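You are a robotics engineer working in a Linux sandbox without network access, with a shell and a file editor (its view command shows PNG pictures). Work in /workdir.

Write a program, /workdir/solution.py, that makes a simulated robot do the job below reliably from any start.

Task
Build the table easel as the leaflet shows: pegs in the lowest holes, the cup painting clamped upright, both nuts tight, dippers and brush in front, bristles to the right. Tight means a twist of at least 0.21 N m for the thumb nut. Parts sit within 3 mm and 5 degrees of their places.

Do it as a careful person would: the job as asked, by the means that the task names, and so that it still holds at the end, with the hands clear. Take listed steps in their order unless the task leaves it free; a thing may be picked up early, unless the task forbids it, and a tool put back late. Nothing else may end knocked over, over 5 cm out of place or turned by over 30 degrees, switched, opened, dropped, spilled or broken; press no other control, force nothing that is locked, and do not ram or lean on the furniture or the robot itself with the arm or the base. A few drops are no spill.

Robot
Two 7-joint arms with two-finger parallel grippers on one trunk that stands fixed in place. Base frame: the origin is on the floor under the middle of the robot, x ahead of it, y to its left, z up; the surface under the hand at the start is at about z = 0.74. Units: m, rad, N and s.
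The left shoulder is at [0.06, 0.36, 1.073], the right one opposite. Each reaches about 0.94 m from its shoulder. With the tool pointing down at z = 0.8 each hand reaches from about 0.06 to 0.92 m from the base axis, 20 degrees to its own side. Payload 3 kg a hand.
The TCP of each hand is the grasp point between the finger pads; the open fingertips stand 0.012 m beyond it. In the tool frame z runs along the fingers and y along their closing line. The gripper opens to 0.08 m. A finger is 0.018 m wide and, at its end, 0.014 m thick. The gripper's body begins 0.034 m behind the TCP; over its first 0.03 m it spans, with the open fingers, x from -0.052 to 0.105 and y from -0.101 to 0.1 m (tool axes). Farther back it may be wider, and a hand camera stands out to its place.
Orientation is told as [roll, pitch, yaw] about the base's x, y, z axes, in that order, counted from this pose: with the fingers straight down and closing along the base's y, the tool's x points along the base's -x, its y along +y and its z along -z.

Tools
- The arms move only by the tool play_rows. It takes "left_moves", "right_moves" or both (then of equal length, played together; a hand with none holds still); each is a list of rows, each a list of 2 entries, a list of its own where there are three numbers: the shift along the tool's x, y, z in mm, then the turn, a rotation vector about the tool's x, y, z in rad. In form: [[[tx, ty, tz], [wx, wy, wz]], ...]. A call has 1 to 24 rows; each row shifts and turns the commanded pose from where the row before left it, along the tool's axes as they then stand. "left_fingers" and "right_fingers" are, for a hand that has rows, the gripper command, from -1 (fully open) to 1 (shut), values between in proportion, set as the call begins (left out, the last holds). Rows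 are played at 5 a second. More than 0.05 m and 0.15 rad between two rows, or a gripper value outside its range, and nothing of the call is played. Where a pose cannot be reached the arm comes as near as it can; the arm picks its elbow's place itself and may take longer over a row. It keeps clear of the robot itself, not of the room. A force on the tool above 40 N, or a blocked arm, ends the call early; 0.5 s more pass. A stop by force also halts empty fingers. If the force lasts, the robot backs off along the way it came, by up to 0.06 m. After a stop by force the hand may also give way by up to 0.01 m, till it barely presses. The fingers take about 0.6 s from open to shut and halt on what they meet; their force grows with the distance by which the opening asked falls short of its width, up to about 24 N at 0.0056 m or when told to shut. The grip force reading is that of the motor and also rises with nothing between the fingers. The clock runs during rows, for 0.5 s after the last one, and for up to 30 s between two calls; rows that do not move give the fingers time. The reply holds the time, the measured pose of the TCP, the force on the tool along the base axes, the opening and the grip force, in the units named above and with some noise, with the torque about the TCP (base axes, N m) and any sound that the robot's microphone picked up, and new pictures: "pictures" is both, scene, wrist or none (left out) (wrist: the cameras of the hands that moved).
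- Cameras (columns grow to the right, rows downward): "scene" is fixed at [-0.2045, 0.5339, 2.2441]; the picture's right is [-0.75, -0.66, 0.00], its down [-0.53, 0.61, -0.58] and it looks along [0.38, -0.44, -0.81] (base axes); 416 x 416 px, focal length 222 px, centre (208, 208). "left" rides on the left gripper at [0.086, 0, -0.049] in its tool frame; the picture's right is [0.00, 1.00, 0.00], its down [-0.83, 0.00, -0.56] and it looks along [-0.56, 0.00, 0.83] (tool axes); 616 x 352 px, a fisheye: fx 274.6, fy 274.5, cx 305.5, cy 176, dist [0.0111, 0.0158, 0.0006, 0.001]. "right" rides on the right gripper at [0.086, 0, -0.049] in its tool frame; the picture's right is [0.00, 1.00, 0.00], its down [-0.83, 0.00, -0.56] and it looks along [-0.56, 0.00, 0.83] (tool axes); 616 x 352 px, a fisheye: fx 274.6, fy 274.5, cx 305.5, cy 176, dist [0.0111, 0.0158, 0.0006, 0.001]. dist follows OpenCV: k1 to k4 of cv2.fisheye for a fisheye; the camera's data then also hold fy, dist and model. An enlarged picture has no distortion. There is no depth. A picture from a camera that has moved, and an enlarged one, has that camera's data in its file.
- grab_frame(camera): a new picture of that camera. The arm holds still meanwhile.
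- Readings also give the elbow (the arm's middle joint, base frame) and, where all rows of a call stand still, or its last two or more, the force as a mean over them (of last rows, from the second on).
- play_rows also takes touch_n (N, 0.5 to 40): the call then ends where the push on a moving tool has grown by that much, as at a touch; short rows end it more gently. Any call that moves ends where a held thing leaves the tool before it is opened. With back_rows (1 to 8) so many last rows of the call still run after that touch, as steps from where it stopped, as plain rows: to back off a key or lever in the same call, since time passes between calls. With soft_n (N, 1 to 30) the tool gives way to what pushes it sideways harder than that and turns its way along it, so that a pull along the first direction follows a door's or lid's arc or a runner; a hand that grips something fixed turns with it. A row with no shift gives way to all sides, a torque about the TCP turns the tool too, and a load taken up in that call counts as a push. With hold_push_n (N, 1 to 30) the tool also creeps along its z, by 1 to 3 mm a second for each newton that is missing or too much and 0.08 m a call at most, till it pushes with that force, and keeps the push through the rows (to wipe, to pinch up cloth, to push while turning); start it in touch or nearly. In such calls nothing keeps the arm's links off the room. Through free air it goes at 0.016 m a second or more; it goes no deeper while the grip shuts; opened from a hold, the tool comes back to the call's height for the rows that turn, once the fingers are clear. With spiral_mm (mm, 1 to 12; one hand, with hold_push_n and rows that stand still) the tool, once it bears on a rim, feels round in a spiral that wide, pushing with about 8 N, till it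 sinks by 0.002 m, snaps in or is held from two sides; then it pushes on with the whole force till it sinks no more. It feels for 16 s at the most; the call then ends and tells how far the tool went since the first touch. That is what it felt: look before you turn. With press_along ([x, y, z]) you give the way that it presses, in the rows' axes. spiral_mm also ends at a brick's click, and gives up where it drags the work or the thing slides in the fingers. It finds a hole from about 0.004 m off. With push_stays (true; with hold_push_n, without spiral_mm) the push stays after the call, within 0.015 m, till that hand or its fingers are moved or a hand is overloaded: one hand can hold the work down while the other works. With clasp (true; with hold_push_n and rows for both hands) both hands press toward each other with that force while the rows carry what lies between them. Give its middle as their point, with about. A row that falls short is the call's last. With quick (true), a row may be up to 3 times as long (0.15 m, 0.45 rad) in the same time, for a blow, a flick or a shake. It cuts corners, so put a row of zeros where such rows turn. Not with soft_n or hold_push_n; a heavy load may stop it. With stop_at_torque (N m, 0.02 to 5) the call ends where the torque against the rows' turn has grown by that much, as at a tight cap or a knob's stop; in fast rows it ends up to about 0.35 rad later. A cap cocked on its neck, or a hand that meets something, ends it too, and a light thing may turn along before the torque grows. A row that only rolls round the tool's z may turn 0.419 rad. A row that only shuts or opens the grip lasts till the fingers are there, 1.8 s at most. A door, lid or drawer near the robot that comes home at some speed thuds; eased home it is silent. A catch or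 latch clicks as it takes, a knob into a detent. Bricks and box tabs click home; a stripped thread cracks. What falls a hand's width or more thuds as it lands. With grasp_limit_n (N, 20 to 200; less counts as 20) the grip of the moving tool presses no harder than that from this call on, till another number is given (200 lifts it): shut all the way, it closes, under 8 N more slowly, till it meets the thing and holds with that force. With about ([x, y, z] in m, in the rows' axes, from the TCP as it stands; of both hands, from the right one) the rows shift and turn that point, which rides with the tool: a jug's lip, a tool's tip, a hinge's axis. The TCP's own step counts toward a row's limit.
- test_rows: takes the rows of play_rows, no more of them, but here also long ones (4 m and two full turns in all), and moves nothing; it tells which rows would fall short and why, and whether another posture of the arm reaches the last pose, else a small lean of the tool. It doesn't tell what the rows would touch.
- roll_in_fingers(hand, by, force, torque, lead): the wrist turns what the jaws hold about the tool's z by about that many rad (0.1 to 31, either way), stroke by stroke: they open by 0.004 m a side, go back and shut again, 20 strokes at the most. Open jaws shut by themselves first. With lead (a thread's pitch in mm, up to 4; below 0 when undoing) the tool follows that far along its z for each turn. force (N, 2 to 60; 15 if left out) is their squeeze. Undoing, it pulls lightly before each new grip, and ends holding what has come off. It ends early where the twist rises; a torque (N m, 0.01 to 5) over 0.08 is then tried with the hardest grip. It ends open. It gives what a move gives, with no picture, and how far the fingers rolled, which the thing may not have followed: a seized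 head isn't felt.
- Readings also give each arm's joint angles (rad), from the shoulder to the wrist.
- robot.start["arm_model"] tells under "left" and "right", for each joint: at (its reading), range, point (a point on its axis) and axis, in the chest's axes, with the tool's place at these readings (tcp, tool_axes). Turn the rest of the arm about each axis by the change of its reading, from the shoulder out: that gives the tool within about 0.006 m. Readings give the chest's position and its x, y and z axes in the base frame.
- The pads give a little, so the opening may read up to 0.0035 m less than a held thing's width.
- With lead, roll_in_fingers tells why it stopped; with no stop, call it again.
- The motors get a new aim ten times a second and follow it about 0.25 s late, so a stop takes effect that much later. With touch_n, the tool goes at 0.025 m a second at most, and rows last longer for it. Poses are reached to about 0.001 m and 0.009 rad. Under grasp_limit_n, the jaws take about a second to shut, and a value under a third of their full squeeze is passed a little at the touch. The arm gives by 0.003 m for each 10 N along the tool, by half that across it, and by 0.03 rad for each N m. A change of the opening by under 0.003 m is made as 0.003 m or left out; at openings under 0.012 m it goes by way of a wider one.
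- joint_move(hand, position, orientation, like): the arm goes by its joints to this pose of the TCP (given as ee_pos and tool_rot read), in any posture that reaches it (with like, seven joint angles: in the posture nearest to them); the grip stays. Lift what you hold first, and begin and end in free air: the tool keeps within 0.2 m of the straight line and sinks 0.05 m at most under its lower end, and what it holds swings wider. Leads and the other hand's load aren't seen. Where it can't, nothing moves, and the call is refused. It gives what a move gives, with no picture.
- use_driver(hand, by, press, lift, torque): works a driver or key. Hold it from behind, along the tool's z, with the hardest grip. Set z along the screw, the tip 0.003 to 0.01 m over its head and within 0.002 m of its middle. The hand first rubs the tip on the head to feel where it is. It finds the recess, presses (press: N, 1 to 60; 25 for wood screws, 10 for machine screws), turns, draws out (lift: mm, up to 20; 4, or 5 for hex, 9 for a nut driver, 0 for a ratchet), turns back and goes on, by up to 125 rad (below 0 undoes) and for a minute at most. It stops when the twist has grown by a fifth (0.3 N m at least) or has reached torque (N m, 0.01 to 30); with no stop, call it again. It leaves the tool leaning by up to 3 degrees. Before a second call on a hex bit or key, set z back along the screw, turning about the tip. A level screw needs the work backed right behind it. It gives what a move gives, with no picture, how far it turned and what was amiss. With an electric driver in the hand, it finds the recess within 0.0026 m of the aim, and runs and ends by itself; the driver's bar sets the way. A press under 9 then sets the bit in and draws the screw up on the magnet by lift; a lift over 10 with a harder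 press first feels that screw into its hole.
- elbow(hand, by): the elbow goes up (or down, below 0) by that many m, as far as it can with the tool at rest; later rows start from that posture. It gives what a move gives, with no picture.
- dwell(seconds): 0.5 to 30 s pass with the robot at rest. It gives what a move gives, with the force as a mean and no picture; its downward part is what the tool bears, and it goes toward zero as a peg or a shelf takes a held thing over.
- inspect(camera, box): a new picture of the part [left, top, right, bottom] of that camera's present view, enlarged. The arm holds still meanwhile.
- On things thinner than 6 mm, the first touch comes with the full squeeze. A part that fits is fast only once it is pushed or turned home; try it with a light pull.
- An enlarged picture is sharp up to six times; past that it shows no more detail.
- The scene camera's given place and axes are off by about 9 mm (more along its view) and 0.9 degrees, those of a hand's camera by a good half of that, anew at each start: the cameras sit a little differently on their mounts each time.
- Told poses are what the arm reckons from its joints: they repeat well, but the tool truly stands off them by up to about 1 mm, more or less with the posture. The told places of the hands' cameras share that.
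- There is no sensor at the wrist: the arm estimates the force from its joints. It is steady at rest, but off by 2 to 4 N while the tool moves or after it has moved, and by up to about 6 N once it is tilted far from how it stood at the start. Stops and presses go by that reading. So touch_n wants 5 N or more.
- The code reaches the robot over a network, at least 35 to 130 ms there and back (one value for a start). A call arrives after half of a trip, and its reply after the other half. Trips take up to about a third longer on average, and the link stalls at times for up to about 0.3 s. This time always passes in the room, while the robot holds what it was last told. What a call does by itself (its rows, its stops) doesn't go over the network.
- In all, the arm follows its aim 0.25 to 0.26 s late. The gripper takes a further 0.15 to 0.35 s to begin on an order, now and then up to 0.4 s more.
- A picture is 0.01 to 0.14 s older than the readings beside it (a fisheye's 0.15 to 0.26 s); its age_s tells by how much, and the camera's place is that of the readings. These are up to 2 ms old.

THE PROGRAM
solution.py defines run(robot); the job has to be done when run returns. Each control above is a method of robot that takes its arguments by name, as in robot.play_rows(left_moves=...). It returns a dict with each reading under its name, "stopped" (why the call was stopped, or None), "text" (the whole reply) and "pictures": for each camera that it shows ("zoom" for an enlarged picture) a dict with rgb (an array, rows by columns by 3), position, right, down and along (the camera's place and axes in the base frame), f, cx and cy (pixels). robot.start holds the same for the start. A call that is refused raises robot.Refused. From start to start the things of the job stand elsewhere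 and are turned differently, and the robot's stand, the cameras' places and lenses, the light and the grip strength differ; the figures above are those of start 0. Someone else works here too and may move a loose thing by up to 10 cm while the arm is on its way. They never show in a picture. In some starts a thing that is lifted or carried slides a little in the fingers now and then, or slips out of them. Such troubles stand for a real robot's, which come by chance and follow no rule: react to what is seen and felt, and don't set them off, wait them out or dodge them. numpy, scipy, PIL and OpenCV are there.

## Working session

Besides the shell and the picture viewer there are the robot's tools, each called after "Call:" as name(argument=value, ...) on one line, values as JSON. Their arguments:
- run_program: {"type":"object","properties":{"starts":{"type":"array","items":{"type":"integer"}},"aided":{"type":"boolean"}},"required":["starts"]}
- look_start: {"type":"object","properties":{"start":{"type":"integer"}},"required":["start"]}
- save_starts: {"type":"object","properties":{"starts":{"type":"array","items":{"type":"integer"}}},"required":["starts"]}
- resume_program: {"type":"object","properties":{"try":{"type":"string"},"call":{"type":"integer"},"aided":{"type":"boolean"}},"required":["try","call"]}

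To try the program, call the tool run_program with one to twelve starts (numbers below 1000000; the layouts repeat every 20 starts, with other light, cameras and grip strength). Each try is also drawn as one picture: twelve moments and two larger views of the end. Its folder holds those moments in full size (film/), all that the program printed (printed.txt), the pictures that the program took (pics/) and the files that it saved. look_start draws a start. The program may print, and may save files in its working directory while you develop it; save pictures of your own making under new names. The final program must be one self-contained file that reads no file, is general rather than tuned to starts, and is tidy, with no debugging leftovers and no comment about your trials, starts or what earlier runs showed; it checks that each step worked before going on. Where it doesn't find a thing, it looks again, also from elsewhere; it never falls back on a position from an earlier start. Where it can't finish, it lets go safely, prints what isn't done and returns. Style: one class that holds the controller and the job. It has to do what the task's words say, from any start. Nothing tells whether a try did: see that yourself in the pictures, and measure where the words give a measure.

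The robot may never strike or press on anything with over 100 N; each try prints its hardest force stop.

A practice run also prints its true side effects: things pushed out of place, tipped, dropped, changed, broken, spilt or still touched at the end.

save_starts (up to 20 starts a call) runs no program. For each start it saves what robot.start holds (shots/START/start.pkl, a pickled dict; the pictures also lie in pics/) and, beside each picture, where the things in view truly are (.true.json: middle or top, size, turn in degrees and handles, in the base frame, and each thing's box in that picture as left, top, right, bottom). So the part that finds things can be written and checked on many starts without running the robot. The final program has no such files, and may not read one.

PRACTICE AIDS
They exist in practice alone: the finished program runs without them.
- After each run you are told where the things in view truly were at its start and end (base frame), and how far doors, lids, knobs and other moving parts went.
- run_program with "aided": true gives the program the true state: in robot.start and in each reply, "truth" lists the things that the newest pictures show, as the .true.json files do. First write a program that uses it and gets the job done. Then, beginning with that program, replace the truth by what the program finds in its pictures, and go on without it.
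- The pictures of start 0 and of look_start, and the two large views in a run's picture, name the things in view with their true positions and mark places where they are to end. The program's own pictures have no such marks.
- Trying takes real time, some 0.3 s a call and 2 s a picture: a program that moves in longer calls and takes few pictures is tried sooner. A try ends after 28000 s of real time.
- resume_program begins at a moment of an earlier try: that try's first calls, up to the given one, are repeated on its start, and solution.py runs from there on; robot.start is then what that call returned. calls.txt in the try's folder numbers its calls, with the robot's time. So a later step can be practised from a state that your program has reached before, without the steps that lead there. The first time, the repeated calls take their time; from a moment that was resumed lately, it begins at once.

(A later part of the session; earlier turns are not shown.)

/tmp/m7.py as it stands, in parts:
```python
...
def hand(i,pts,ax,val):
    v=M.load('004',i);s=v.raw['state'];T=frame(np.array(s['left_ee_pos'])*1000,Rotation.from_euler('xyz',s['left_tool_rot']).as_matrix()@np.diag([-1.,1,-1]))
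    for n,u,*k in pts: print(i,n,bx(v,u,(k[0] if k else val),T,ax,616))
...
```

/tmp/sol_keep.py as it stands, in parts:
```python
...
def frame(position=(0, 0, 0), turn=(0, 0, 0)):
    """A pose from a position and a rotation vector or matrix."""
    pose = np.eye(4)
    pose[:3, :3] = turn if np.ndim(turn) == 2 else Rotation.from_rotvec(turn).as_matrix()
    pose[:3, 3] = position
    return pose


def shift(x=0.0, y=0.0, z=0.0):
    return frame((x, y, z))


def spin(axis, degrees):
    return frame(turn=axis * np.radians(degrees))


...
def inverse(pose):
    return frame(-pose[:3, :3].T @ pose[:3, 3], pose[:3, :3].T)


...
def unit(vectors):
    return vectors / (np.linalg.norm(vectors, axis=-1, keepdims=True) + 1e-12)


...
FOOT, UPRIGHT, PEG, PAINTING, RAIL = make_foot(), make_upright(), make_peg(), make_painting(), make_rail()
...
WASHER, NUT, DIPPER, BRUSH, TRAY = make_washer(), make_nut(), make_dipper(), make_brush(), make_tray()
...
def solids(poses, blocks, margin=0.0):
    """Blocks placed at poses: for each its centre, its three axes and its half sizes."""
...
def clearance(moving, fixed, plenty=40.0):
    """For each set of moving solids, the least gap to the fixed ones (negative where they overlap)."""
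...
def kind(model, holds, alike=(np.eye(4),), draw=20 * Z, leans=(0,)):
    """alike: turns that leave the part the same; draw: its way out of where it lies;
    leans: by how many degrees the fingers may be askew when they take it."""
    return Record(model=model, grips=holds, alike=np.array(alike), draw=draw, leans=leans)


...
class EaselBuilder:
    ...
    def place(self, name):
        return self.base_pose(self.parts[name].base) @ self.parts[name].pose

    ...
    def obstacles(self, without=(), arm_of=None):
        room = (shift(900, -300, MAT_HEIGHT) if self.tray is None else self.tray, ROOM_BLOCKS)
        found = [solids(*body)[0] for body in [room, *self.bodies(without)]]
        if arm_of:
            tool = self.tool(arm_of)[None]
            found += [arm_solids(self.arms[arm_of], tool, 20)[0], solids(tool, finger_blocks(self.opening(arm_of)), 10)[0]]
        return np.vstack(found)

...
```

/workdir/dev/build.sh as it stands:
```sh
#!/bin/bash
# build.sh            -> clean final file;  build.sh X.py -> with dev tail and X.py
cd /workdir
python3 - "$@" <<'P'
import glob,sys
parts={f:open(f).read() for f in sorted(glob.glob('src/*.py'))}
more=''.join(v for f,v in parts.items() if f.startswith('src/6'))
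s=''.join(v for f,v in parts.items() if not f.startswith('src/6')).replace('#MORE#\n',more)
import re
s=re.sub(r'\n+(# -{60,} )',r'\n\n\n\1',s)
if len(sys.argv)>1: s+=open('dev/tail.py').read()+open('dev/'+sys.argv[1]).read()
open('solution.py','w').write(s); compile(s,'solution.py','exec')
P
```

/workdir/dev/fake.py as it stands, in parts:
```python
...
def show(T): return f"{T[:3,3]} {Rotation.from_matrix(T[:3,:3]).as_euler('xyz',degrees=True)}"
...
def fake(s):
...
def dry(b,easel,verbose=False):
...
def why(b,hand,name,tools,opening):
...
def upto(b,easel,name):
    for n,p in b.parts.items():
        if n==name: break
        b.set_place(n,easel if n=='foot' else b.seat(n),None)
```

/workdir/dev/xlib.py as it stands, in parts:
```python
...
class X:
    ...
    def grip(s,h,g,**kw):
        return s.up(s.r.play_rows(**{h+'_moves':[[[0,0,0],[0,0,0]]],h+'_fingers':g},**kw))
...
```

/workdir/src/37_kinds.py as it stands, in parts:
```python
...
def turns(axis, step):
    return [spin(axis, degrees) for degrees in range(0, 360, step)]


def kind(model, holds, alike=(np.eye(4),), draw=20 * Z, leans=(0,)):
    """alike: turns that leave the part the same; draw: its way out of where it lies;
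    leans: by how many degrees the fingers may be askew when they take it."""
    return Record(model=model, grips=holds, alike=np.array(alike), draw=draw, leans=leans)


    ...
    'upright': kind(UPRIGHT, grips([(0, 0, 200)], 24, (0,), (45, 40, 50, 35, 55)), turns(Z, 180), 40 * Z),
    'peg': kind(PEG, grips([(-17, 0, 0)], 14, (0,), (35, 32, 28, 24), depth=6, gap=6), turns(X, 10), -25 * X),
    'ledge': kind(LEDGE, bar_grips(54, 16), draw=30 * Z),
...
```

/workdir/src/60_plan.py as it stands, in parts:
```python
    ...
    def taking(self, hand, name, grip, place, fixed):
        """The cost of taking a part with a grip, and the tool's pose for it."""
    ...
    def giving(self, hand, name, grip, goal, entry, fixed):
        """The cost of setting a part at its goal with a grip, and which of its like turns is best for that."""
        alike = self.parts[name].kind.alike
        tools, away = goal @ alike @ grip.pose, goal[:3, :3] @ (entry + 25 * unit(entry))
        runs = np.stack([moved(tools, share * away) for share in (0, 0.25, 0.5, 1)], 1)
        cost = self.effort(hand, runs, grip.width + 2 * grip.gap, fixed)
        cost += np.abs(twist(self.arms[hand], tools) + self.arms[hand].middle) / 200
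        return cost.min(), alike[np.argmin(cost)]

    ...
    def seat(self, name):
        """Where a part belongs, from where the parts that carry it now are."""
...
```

```bash
cd /workdir; cat > /tmp/t.py <<'E'
import sys
exec(open('/tmp/fake0.py').read())
import time
for s in eval(sys.argv[1]):
    b=fake(s);t=time.time();res=[]
    others=np.vstack([solids(b.place(n),p.kind.model.blocks)[0] for n,p in b.parts.items() if n!='foot']+[solids(b.tray,TRAY.blocks[1:])[0]])
    for x,y,yaw in itertools.product((-220,-185),range(270,390,20),(0,15,30)):
        e=b.tray@shift(x,y)@spin(Z,yaw)
        c=clearance(solids(e,FOOT.blocks),others)[0]
        if c<8: continue
        o=dry(b,e);res.append((sum(p.cost if p else 40 for p in o.values()),x,y,yaw,round(c),' '.join(('%s%4.1f'%(p.hand[0],p.cost) if p else ' --- ') for p in o.values())))
    res.sort();print(s,b.tray[:2,3].round(),len(res),round(time.time()-t))
    for r in res[:3]: print('   ',round(r[0]),*r[1:])
    pickle.dump(res,open(f'/tmp/site{s}.pkl','wb'))
E
python3 -c "exec(open('/workdir/dev/fake.py').read())"; grep -v subprocess.run dev/fake.py > /tmp/fake0.py
export OMP_NUM_THREADS=1; timeout 560 python3 /tmp/t.py 'range(0,20,2)' > /tmp/o1 & OMP_NUM_THREADS=1 timeout 560 python3 /tmp/t.py 'range(1,20,2)' > /tmp/o2; wait; cat /tmp/o1 /tmp/o2
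```

```text
0 [ 886. -195.] 23 15
    189 -220 290 0 40 l 0.3 l 6.7 l 1.5  ---   ---  l 7.7 r15.5 l 2.9 l 2.4 r 0.3 r16.1 r 4.5  ---  r 0.5 r 0.4 l10.6
    190 -220 310 0 40 l 0.3 l 6.9 l 1.6  ---   ---  l 7.7 r16.7 l 2.9 l 2.5 r 0.3 r18.2 r 1.1  ---  r 0.5 r 0.4 l10.9
    214 -220 330 0 24 l 0.3 l 7.2 l 1.7  ---   ---  l 7.8 r17.2 l 2.9 l 2.5 r 0.4  ---  r 2.1  ---  r 0.5 r 0.4 l11.2
2 [ 896. -355.] 17 12
    175 -220 310 30 12 r 3.9 l10.0 l 2.2  ---   ---   ---  r12.5 l 3.4 l 4.6 r 0.5 r 0.5 r 0.6 r 0.3 r 1.5 r 0.2 r14.1
    176 -220 310 15 18 r 4.0 l 8.2 l 1.7  ---   ---   ---  r12.5 l 3.6 l 5.2 r 0.5 r 0.8 r 1.5 r 2.1 r 1.6 r 0.2 r13.9
    179 -220 290 15 35 r 4.0 l 8.4 l 1.8  ---   ---   ---  r12.5 l 4.3 l 6.1 r 0.5 r 0.4 r 5.6 r 0.9 r 0.3 r 0.2 r14.1
4 [ 868. -258.] 34 24
    136 -220 270 30 16 l 0.3 l10.2 l 1.8  ---   ---  l 7.4 r 9.6 l 3.0 l 2.3 r 1.1 r 1.6 r 1.8 r 2.5 r 1.6 r 1.6 l11.5
    141 -220 290 30 26 l 0.3 l10.1 l 1.7  ---   ---  l 7.4 r 9.6 l 3.0 l 2.3 r 1.9 r 3.0 r 1.8 r 5.1 r 1.6 r 1.6 l11.5
    171 -220 290 15 35 l 0.2 l 8.1 l 1.1  ---   ---  l10.5 r 9.6 l 3.1 l 2.3 r 0.4 r 3.2 r 0.2  ---  r 0.3 r 0.3 l11.4
6 [ 864. -332.] 23 17
    171 -220 310 30 40 r 2.3 l10.0 l 1.8  ---   ---  l 8.3 r 8.0 l 1.5  ---  r 0.7 r 0.6 r 0.2 r 0.8 r 1.6 r 0.3 r14.9
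    172 -220 290 15 35 r 2.0 l 8.2 l 1.4  ---   ---  l 9.6 r 7.9 l 2.2  ---  r 0.4 r 0.5 r 0.3 r 1.8 r 1.8 r 1.7 r14.6
    173 -220 290 30 26 r 2.5 l10.1 l 2.0  ---   ---  l 9.5 r 8.0 l 2.0  ---  r 0.5 r 0.4 r 0.1 r 0.1 r 1.7 r 0.4 r15.1
8 [ 889. -254.] 20 14
    144 -220 270 30 16 l 0.9 l10.3 l 1.9  ---   ---  l 7.8 r12.8 l 2.7 l 2.2 r 1.9 r 2.2 r 2.8 r 3.1 r 1.5 r 0.2 r13.3
    149 -220 290 30 26 l 0.9 l10.2 l 1.8  ---   ---  l 7.4 r13.0 l 2.7 l 2.2 r 3.2 r 3.4 r 3.6 r 5.7 r 1.5 r 0.2 r13.1
    175 -220 290 15 35 l 0.8 l 8.3 l 1.2  ---   ---  l 8.9 r13.1 l 2.8 l 2.3 r 0.5 r 3.8 r 0.6  ---  r 0.2 r 0.3 r12.7
10 [ 851. -277.] 14 11
    168 -220 290 30 9 r 0.4 l 9.9 l 1.6  ---   ---  l 7.4 r 6.9 l 2.7  ---  r 0.8 r 1.9 r 0.4 r 3.2 r 1.6 r 0.3 l11.1
    170 -220 270 30 16 r 0.4 l10.0 l 1.7  ---   ---  l 7.4 r 6.9 l 2.7  ---  r 0.5 r 0.7 r 5.4 r 1.2 r 1.7 r 0.3 l11.1
    180 -185 270 30 13 r 0.4 l 9.9 l 2.2  ---   ---  l10.0 r 7.0 l 3.5  ---  r 2.7 r 3.2 r 2.9 r 5.6 r 1.6 r 0.3 l11.1
12 [ 875. -215.] 22 15
    192 -220 270 30 16 l 0.8 l 9.4 l 1.5  ---   ---  l 9.6 r12.0 l 1.4 l10.1 r 4.6 r 5.4 r 5.7  ---  r 1.5 r 0.3 l 9.6
    215 -220 270 15 16 l 0.7 l 7.2 l 1.2  ---   ---   ---  r12.7 l 1.5 l10.2 r 0.6 r 6.4 r 2.7  ---  r 1.6 r 0.3 l 9.6
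    220 -185 290 0 40 l 0.6 l 5.9 l 1.2  ---   ---  l10.0 r15.5 l 1.7 l10.5 r 0.6  ---  r 3.1  ---  r 0.4 r 0.4 l10.2
14 [ 904. -188.] 18 11
    199 -220 270 15 16 l 1.2 l 8.9 l 1.3  ---   ---  l 7.4 r19.3 l 1.4 l 5.3 r 2.0 r 6.6 r13.2  ---  r 1.5 r 0.2 l10.7
    206 -220 290 0 40 l 1.3 l 6.5 l 1.5  ---   ---  l 7.5 r19.3 l 1.5 l 9.4 r 0.4 r17.6 r 9.1  ---  r 0.2 r 0.2 r11.4
    209 -220 290 15 35 l 1.2 l 8.7 l 1.2  ---   ---  l 8.9 r20.5 l 1.4 l 9.3 r 3.0 r17.6 r 4.4  ---  r 1.5 r 0.2 l10.7
16 [ 849. -399.] 36 25
    135 -220 370 30 30 r 0.3 l 9.2 l 1.9  ---   ---  l 9.2 r 5.9 l 3.2 l 6.6 r 0.5 r 0.7 r 0.1 r 1.1 r 0.4 r 0.3 r15.6
    136 -220 350 30 40 r 0.3 l 9.4 l 2.2  ---   ---  l10.3 r 5.9 l 3.8 l 5.9 r 0.5 r 0.4 r 0.0 r 0.2 r 0.4 r 0.4 r15.8
    136 -220 330 15 40 r 0.3 l 7.5 l 1.3  ---   ---  l12.0 r 5.8 l 4.3 l 6.8 r 0.4 r 0.4 r 0.2 r 0.8 r 0.6 r 0.4 r15.5
18 [ 845. -262.] 23 14
    127 -220 290 30 26 r 0.5 l10.3 l 1.7  ---   ---  l 7.6 r 6.4 l 1.4 l 2.0 r 0.6 r 1.5 r 0.2 r 2.7 r 1.6 r 0.3 l10.4
    127 -220 270 30 16 r 0.5 l10.4 l 1.8  ---   ---  l 7.6 r 6.4 l 1.4 l 2.0 r 0.5 r 0.6 r 3.0 r 0.9 r 1.7 r 0.3 l10.4
    132 -220 310 30 39 r 0.5 l10.1 l 1.6  ---   ---  l 7.6 r 6.4 l 1.4 l 2.0 r 1.2 r 2.9 r 0.9 r 5.5 r 1.6 r 0.3 l10.4
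1 [ 864. -322.] 28 20
    141 -220 290 30 26 r 1.2 l 9.3 l 2.3  ---   ---  l11.4 r 8.2 l 3.4 l 6.5 r 0.9 r 1.0 r 0.4 r 1.7 r 0.3 r 0.3 r14.5
    143 -220 270 30 16 r 1.2 l 9.5 l 2.4  ---   ---  l12.9 r 8.2 l 3.4 l 7.1 r 0.6 r 0.4 r 1.1 r 0.4 r 0.3 r 0.4 r14.7
    144 -220 310 30 38 r 1.2 l 9.2 l 2.2  ---   ---  l10.4 r 8.2 l 2.9 l 6.3 r 1.3 r 2.4 r 1.1 r 3.8 r 0.2 r 0.3 r14.2
3 [ 891. -293.] 29 21
    145 -220 290 30 26 r 1.1 l10.0 l 2.0  ---   ---  l 9.1 r12.4 l 3.5 l 3.4 r 1.7 r 2.0 r 2.1 r 2.9 r 0.2 r 1.5 r13.5
    150 -220 310 30 40 r 1.1 l 9.8 l 1.8  ---   ---  l 8.1 r12.5 l 3.0 l 3.3 r 3.0 r 3.2 r 3.4 r 5.3 r 0.1 r 1.5 r13.3
    175 -220 330 0 40 r 1.2 l 5.5 l 1.2  ---   ---  l 7.6 r13.4 l 3.1 l 3.4 r 0.4 r 5.6 r 0.2  ---  r 0.3 r 0.4 r12.4
5 [ 886. -180.] 22 16
    190 -220 290 15 35 l 0.8 l 8.7 l 1.3  ---   ---  l12.5 r16.8 l 2.8 l 2.9 r 1.8 r 8.5 r 3.0  ---  r 0.2 r 1.6 l 9.6
    192 -220 270 15 16 l 0.8 l 8.9 l 1.3  ---   ---  l 9.1 r15.8 l 2.8 l 2.8 r 1.0 r 6.0 r12.0  ---  r 0.2 r 1.6 l 9.5
    194 -220 310 0 40 l 0.9 l 7.2 l 1.7  ---   ---  l 7.8 r17.0 l 2.9 l 2.9 r 0.3 r17.4 r 1.2  ---  r 1.6 r 1.7 l10.9
7 [ 895. -290.] 23 17
    144 -220 270 30 16 r 0.3 l10.3 l 2.1  ---   ---  l10.4 r13.0 l 3.4 l 3.2 r 0.9 r 0.8 r 2.6 r 1.0 r 1.5 r 0.2 r13.7
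    144 -220 290 30 26 r 0.3 l10.2 l 1.9  ---   ---  l 8.9 r13.1 l 3.1 l 3.2 r 1.7 r 1.7 r 2.2 r 2.4 r 1.5 r 0.2 r13.5
    148 -220 310 30 40 r 0.3 l10.1 l 1.8  ---   ---  l 7.9 r13.2 l 2.7 l 3.2 r 2.8 r 3.1 r 3.4 r 4.6 r 1.5 r 0.2 r13.3
9 [ 879. -185.] 18 13
    188 -220 290 0 36 l 1.1 l 7.0 l 1.7  ---   ---  l 7.5 r14.5 l 2.9 l 2.2 r 0.3 r16.1 r 3.4  ---  r 0.3 r 0.4 l10.8
    190 -220 310 0 16 l 1.1 l 7.3 l 1.7  ---   ---  l 7.5 r15.9 l 2.9 l 2.2 r 0.3 r18.3 r 0.9  ---  r 0.3 r 0.4 l11.1
    191 -220 270 30 16 l 0.9 l10.1 l 1.6  ---   ---  l 7.4 r13.6 l 2.7 l 2.0 r 5.0 r 5.8 l10.5  ---  r 1.5 r 0.2 l 9.6
11 [ 893. -263.] 27 19
    180 -220 290 15 35 r 4.8 l 8.2 l 1.3  ---   ---  l 8.8 r13.5 l 2.2 l 2.4 r 0.5 r 3.6 r 1.1  ---  r 0.2 r 0.3 r12.7
    182 -220 290 0 40 r 4.9 l 6.0 l 1.2  ---   ---  l 8.8 r13.5 l 2.3 l 2.5 r 0.4 r 4.0 r 5.6  ---  r 0.3 r 0.3 r12.2
    184 -220 270 30 16 r 4.7 l10.3 l 1.9  ---   ---  l 8.1 r13.2 l 2.2 l 2.4 r 1.8 r 2.0  ---  r 2.9 r 1.5 r 0.2 r13.3
13 [ 878. -278.] 23 15
    176 -220 290 30 26 l 5.6 l10.2 l 1.8  ---   ---   ---  r10.7 l 2.9 l 2.1 r 1.2 r 1.7 r 1.4 r 2.6 r 0.2 r 1.6 r13.9
    181 -220 310 30 17 l 5.6 l10.1 l 1.7  ---   ---   ---  r10.7 l 2.9 l 2.1 r 2.3 r 3.1 r 2.5 r 5.0 r 0.2 r 1.6 r13.6
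    198 -185 270 30 14 l 5.6 l10.2 l 2.5  ---   ---   ---  r10.5 l 4.1 l 3.4 r 3.4 r 3.5 r14.0 r 5.4 r 0.2 r 1.5 r13.6
15 [ 869. -260.] 20 14
    137 -220 270 30 16 l 1.0 l 9.9 l 1.7  ---   ---  l 7.5 r 9.7 l 1.4 l 3.3 r 1.3 r 2.5 r 2.2 r 3.8 r 1.6 r 0.2 l11.3
    173 -220 310 0 40 l 0.8 l 6.1 l 1.4  ---   ---  l 7.6 r10.7 l 1.5 l 3.4 r 0.3 r 6.1 r 2.3  ---  r 0.4 r 0.4 l12.2
    176 -220 290 15 35 l 0.9 l 7.6 l 1.2  ---   ---  l12.3 r 9.9 l 1.5 l 3.4 r 0.4 r 3.7 r 0.2  ---  r 1.6 r 1.7 l11.3
17 [ 893. -306.] 23 16
    147 -220 290 30 26 r 0.2 l10.3 l 2.0  ---   ---  l10.1 r12.5 l 3.4 l 9.0 r 0.9 r 0.8 r 1.2 r 0.9 r 1.5 r 0.2 r13.8
    148 -220 290 15 35 r 0.3 l 8.4 l 1.5  ---   ---  l10.2 r12.4 l 3.5 l 9.5 r 0.4 r 2.0 r 0.3 r 4.3 r 1.6 r 0.2 r13.5
    148 -220 310 30 40 r 0.2 l10.2 l 1.9  ---   ---  l 8.7 r12.5 l 2.9 l 8.7 r 1.6 r 1.8 r 2.1 r 2.4 r 1.5 r 0.2 r13.6
19 [ 876. -273.] 12 9
    143 -220 270 30 16 r 0.5 l 9.7 l 2.0  ---   ---  l 8.1 r10.6 l 2.8 l 4.8 r 1.3 r 2.2 r 2.9 r 3.2 r 1.6 r 0.2 l13.3
    179 -220 290 15 15 r 0.6 l 7.5 l 1.0  ---   ---  l10.6 r10.7 l 2.8 l 4.9 r 0.4 r 3.6 r 0.3  ---  r 1.6 r 1.6 r12.9
    181 -220 290 30 14 r 0.5 l 9.6 l 1.9  ---   ---  l 7.5 r10.7 l 2.7 l 4.8 r 2.5 r 3.2 r 2.6  ---  r 1.5 r 0.2 l13.3
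```

```bash
cd /workdir; python3 - <<'E'
s=open('src/37_kinds.py').read()
s=s.replace("(35, 32, 28, 24), depth=6, gap=6), turns(X, 10), -25 * X)","(26, 24, 22), depth=6, gap=6), turns(X, 5), -20 * X, short=11)")
s=s.replace("draw=20 * Z, leans=(0,)):","draw=20 * Z, leans=(0,), short=0.0):").replace("draw=draw, leans=leans)","draw=draw, leans=leans, short=short)")
s=s.replace('''when they take it."""''','''when they take it;
    short: how far before its seat it has to be let go, to be pushed home afterwards."""''')
open('src/37_kinds.py','w').write(s)
s=open('src/60_plan.py').read()
s=s.replace("""        alike = self.parts[name].kind.alike
        tools, away = goal @ alike @ grip.pose, goal[:3, :3] @ (entry + 25 * unit(entry))
""","""        alike, short = self.parts[name].kind.alike, self.parts[name].kind.short
        tools, away = goal @ frame(short * unit(entry)) @ alike @ grip.pose, goal[:3, :3] @ (entry + 25 * unit(entry))
""")
open('src/60_plan.py','w').write(s)
E
cat > /tmp/t.py <<'E'
exec(open('/workdir/dev/fake.py').read())
for s in range(20):
    b=fake(s);out=[]
    for y,yaw in ((290,30),(310,30),(290,40)):
        o=dry(b,b.tray@shift(-220,y)@spin(Z,yaw));out.append(' '.join(('%s%4.1f'%(o[n].hand[0],o[n].cost) if o[n] else ' --- ') for n in ('right upright','right peg','left peg','ledge','right nut','left nut')))
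    print(s,' | '.join(out))
for s,n in ((2,'ledge'),(13,'ledge'),(6,'rail'),(10,'rail'),(12,'rail')):
    b=fake(s);e=b.tray@shift(-220,290)@spin(Z,30);upto(b,e,n);print(s,n,show(inverse(b.tray)@b.place(n)))
    sort=b.parts[n].kind;fixed=b.obstacles([n]);c=[]
    for g in sort.grips:
        t,T=b.taking('left',n,g,b.place(n),fixed);m,_=b.giving('left',n,g,b.seat(n),b.parts[n].entry,fixed);c.append((t,m))
        if g.cost<.1: print('   ',why(b,'left',n,T[None],g.width+2*g.gap),why(b,'left',n,(b.seat(n)@g.pose)[None],g.width+2*g.gap))
    print(np.array(c).T.round())
E
python3 /tmp/t.py
```

```text
0 l 9.9 r12.8 r10.7 l 7.6  ---   ---  | l 9.7 r11.5 r10.7 l 7.6  ---   ---  | l10.8 r11.5 r10.6 l 7.5  ---   --- 
1 l 9.3 r13.7 r11.4 l11.4 r 0.4 r 1.7 | l 9.2 r12.3 r11.3 l10.4 r 1.1 r 3.8 | l10.3 r12.0 r11.9 l11.2 r 1.9 r 0.2
2  ---  r17.2 r11.7  ---  r 0.3 r 0.3 | l10.0 r11.9 r11.4  ---  r 0.6 r 0.3 |  ---  r11.9 r11.8  ---  r 1.4 r 0.3
3 l10.0 r13.1 r10.9 l 9.1 r 2.1 r 2.9 | l 9.8 r11.8 r10.9 l 8.1 r 3.4 r 5.3 | l10.8 r11.6 r11.6  ---  r 5.1 r 0.8
4 l10.1 r13.4 r11.0 l 7.4 r 1.8 r 5.1 | l 9.9 r12.1 r11.0 l 7.4 r 3.2  ---  | l10.9 r11.7 r11.3 l 7.4 r 4.6 r 2.1
5 l10.4 r16.9 r10.6 l 7.7  ---   ---  | l10.3 r11.6 r10.7 l 7.7  ---   ---  | l11.2 r11.5 r10.7 l 7.6  ---   --- 
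6 l10.1 r13.7 r11.6 l 9.5 r 0.1 r 0.1 | l10.0 r12.4 r11.5 l 8.3 r 0.2 r 0.8 | l10.8 r12.1 r12.7  ---  r 0.6 r 0.0
7 l10.2 r13.0 r11.8 l 8.9 r 2.2 r 2.4 | l10.1 r11.8 r11.7 l 7.9 r 3.4 r 4.6 | l10.9 r11.6 r12.3  ---  r 5.0 r 0.6
8 l10.2 r13.0 r10.9 l 7.4 r 3.6 r 5.7 | l10.1 r11.7 r10.8 l 7.4 r 5.4  ---  | l10.9 r11.6 r11.3 l10.4  ---  r 2.5
9 l10.0 r12.8 r10.7 l 7.4 l 7.5  ---  | l 9.8 r11.6 r10.7 l 7.4 l 6.5  ---  | l10.8 r11.5 r10.7 l 7.3 l 7.9  --- 
10 l 9.9 r14.0 r11.3 l 7.4 r 0.4 r 3.2 | l 9.8 r12.5 r11.3 l 7.4 r 1.2  ---  | l10.7 r11.9 r11.6 l 7.4 r 2.1 r 1.0
11 l10.1 r13.0 r10.8  ---  r 3.6 r 5.4 | l10.0 r11.8 r10.8  ---  r 5.3  ---  | l10.9 r11.7 r11.4 l22.1  ---  r 2.3
12 l 9.2 r12.8 r10.7 l 9.6  ---   ---  | l 9.0 r11.6 r10.8 l 9.6  ---   ---  | l10.3 r11.5 r10.7 l 9.6  ---   --- 
13 l10.2 r13.2 r11.1  ---  r 1.4 r 2.6 | l10.1 r11.9 r11.0  ---  r 2.5 r 5.0 | l10.9 r11.7 r11.7  ---  r 3.7 r 0.6
14 l10.4 r12.6 r10.6 l 7.4  ---   ---  | l10.2 r11.5 r10.6 l 7.4  ---   ---  | l11.1 r11.5 r10.7 l 7.3  ---   --- 
15 l 9.7 r13.4 r11.0 l 7.5 r 2.4  ---  | l 9.6 r12.0 r11.0 l 7.5 r 4.1  ---  | l10.6 r11.7 r11.2 l 7.4 r 5.7 r 3.3
16  ---  r14.2 r12.4  ---  r 0.1 r 0.1 | l 9.6 r13.0 r12.2 l14.1 r 0.1 r 0.1 |  ---  r12.6 r13.7  ---  r 0.1 r 0.0
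17 l10.3 r13.1 r11.2 l10.1 r 1.2 r 0.9 | l10.2 r11.9 r11.0 l 8.7 r 2.1 r 2.4 | l11.9 r11.7 r11.7  ---  r 3.4 r 0.1
18 l10.3 r14.2 r11.4 l 7.6 r 0.2 r 2.7 | l10.1 r12.9 r11.4 l 7.6 r 0.9 r 5.5 | l11.1 r12.3 r11.6 l 7.5 r 1.6 r 0.8
19 l 9.6 r13.2 r11.0 l 7.5 r 2.6  ---  | l 9.4 r11.9 r10.9 l 7.3 r 4.2  ---  | l10.5 r11.6 r11.2 l 7.4 r 5.8 r 2.7
2 ledge [-302.  559.    0.] [ 0.  0. 18.]
    strain 1.48 [] strain 1.23 [(-10.0, 'camera', 'right upright'), (-0.8, 'wrist2', 'left upright'), (3.0, 'stalk', 'right upright')]
    strain 0.00 [] strain 0.25 [(-10.0, 'camera', 'left upright'), (-0.8, 'wrist2', 'left upright'), (3.0, 'stalk', 'left upright')]
[[inf inf inf inf inf  0.  2.  2.  7.  7. inf inf inf inf inf  0.  2.  2.  7.  7. inf inf inf inf inf  0.  2.  2.  7.  7. inf inf inf inf inf  0.  2.  2.  7.  7. inf inf inf inf inf  0.  2.  2.  7. inf]
 [inf inf inf inf inf inf inf inf inf inf inf inf inf inf inf inf inf inf inf inf inf inf inf inf inf inf inf inf inf inf inf inf inf inf inf inf inf inf inf inf inf inf inf inf inf inf inf inf inf inf]]
13 ledge [-240.38  592.9     0.  ] [0. 0. 0.]
    strain 0.43 [(-3.8, 'fing', 'clamp')] strain 1.43 [(-10.0, 'camera', 'right upright'), (3.0, 'stalk', 'right upright'), (7.5, 'wrist2', 'left upright')]
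    strain 0.00 [(-3.8, 'fing', 'clamp')] strain 0.00 [(-10.0, 'camera', 'left upright'), (3.0, 'stalk', 'left upright'), (7.5, 'wrist2', 'left upright')]
[[inf inf inf inf inf inf inf inf inf inf inf inf inf inf inf inf inf inf inf inf inf inf inf inf inf inf inf inf inf inf inf inf inf inf inf inf inf inf inf inf inf inf inf inf inf inf inf inf inf inf]
 [inf inf inf inf inf inf inf inf inf inf inf inf inf inf inf inf inf inf inf inf inf inf inf inf inf inf inf inf inf inf inf inf inf inf inf inf inf inf inf inf inf inf inf inf inf  6. inf inf inf inf]]
6 rail [-72.24 595.03   0.  ] [0. 0. 0.]
    strain 0.58 [(0.2, 'fing', 'tray'), (2.5, 'fing', 'tray'), (2.5, 'fing', 'tray')] strain 1.41 []
    strain 0.58 [(0.2, 'fing', 'tray'), (2.5, 'fing', 'tray'), (2.5, 'fing', 'tray')] strain 0.00 []
[[inf inf inf inf inf inf inf inf inf inf inf inf inf inf inf inf inf inf inf inf inf inf inf inf inf inf inf inf inf inf inf inf inf inf inf inf inf inf inf inf inf inf inf inf inf inf inf inf inf inf]
 [ 0.  0.  5. inf inf  0.  0.  5. inf inf  1.  0. inf 10. inf  0.  0.  2.  1. inf  0.  0.  2.  1. inf  1.  0. inf 10. inf  3.  0. inf  0. inf  0.  0.  1.  0. inf  0.  0.  1.  0. inf  3.  0. inf  0. inf]]
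10 rail [-71.71 595.45   0.  ] [0. 0. 0.]
    strain 0.44 [(-0.3, 'fing', 'tray'), (2.5, 'fing', 'tray'), (2.5, 'fing', 'tray')] strain 1.57 []
    strain 0.44 [(-0.3, 'fing', 'tray'), (2.5, 'fing', 'tray'), (2.5, 'fing', 'tray')] strain 0.00 []
[[inf inf inf inf inf inf inf inf inf inf inf inf inf inf inf inf inf inf inf inf inf inf inf inf inf inf inf inf inf inf inf inf inf inf inf inf inf inf inf inf inf inf inf inf inf inf inf inf inf inf]
 [ 0.  0.  0. inf  4.  0.  0.  0. inf  4.  0.  0.  1. 10. inf  0.  0.  0.  1.  2.  0.  0.  0.  1.  2.  0.  0.  1. 10. inf  0.  0.  3.  1. inf  0.  0.  0.  0.  1.  0.  0.  0.  0.  1.  0.  0.  3.  1. inf]]
12 rail [-73.24 594.98   0.  ] [0. 0. 0.]
    strain 0.68 [(1.2, 'fing', 'tray'), (2.5, 'fing', 'tray'), (2.5, 'fing', 'tray')] strain 1.70 []
    strain 0.68 [(1.2, 'fing', 'tray'), (2.5, 'fing', 'tray'), (2.5, 'fing', 'tray')] strain 0.00 []
[[10. 10. 10. inf inf 10. 10. 10. inf inf 10. 10. 11. inf inf 10. 11. 10. inf inf 10. 11. 10. inf inf 10. 10. 11. inf inf 10. 10. 11. inf inf 10. 12. 10. inf inf 10. 12. 10. inf inf 10. 10. 11. inf inf]
 [ 0.  0.  0. inf  2.  0.  0.  0. inf  2.  0.  0.  0. 10.  4.  0.  0.  0.  1.  1.  0.  0.  0.  1.  1.  0.  0.  0. 10.  4.  0.  0.  1.  1. inf  0.  0.  0.  0.  0.  0.  0.  0.  0.  0.  0.  0.  1.  1. inf]]
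```

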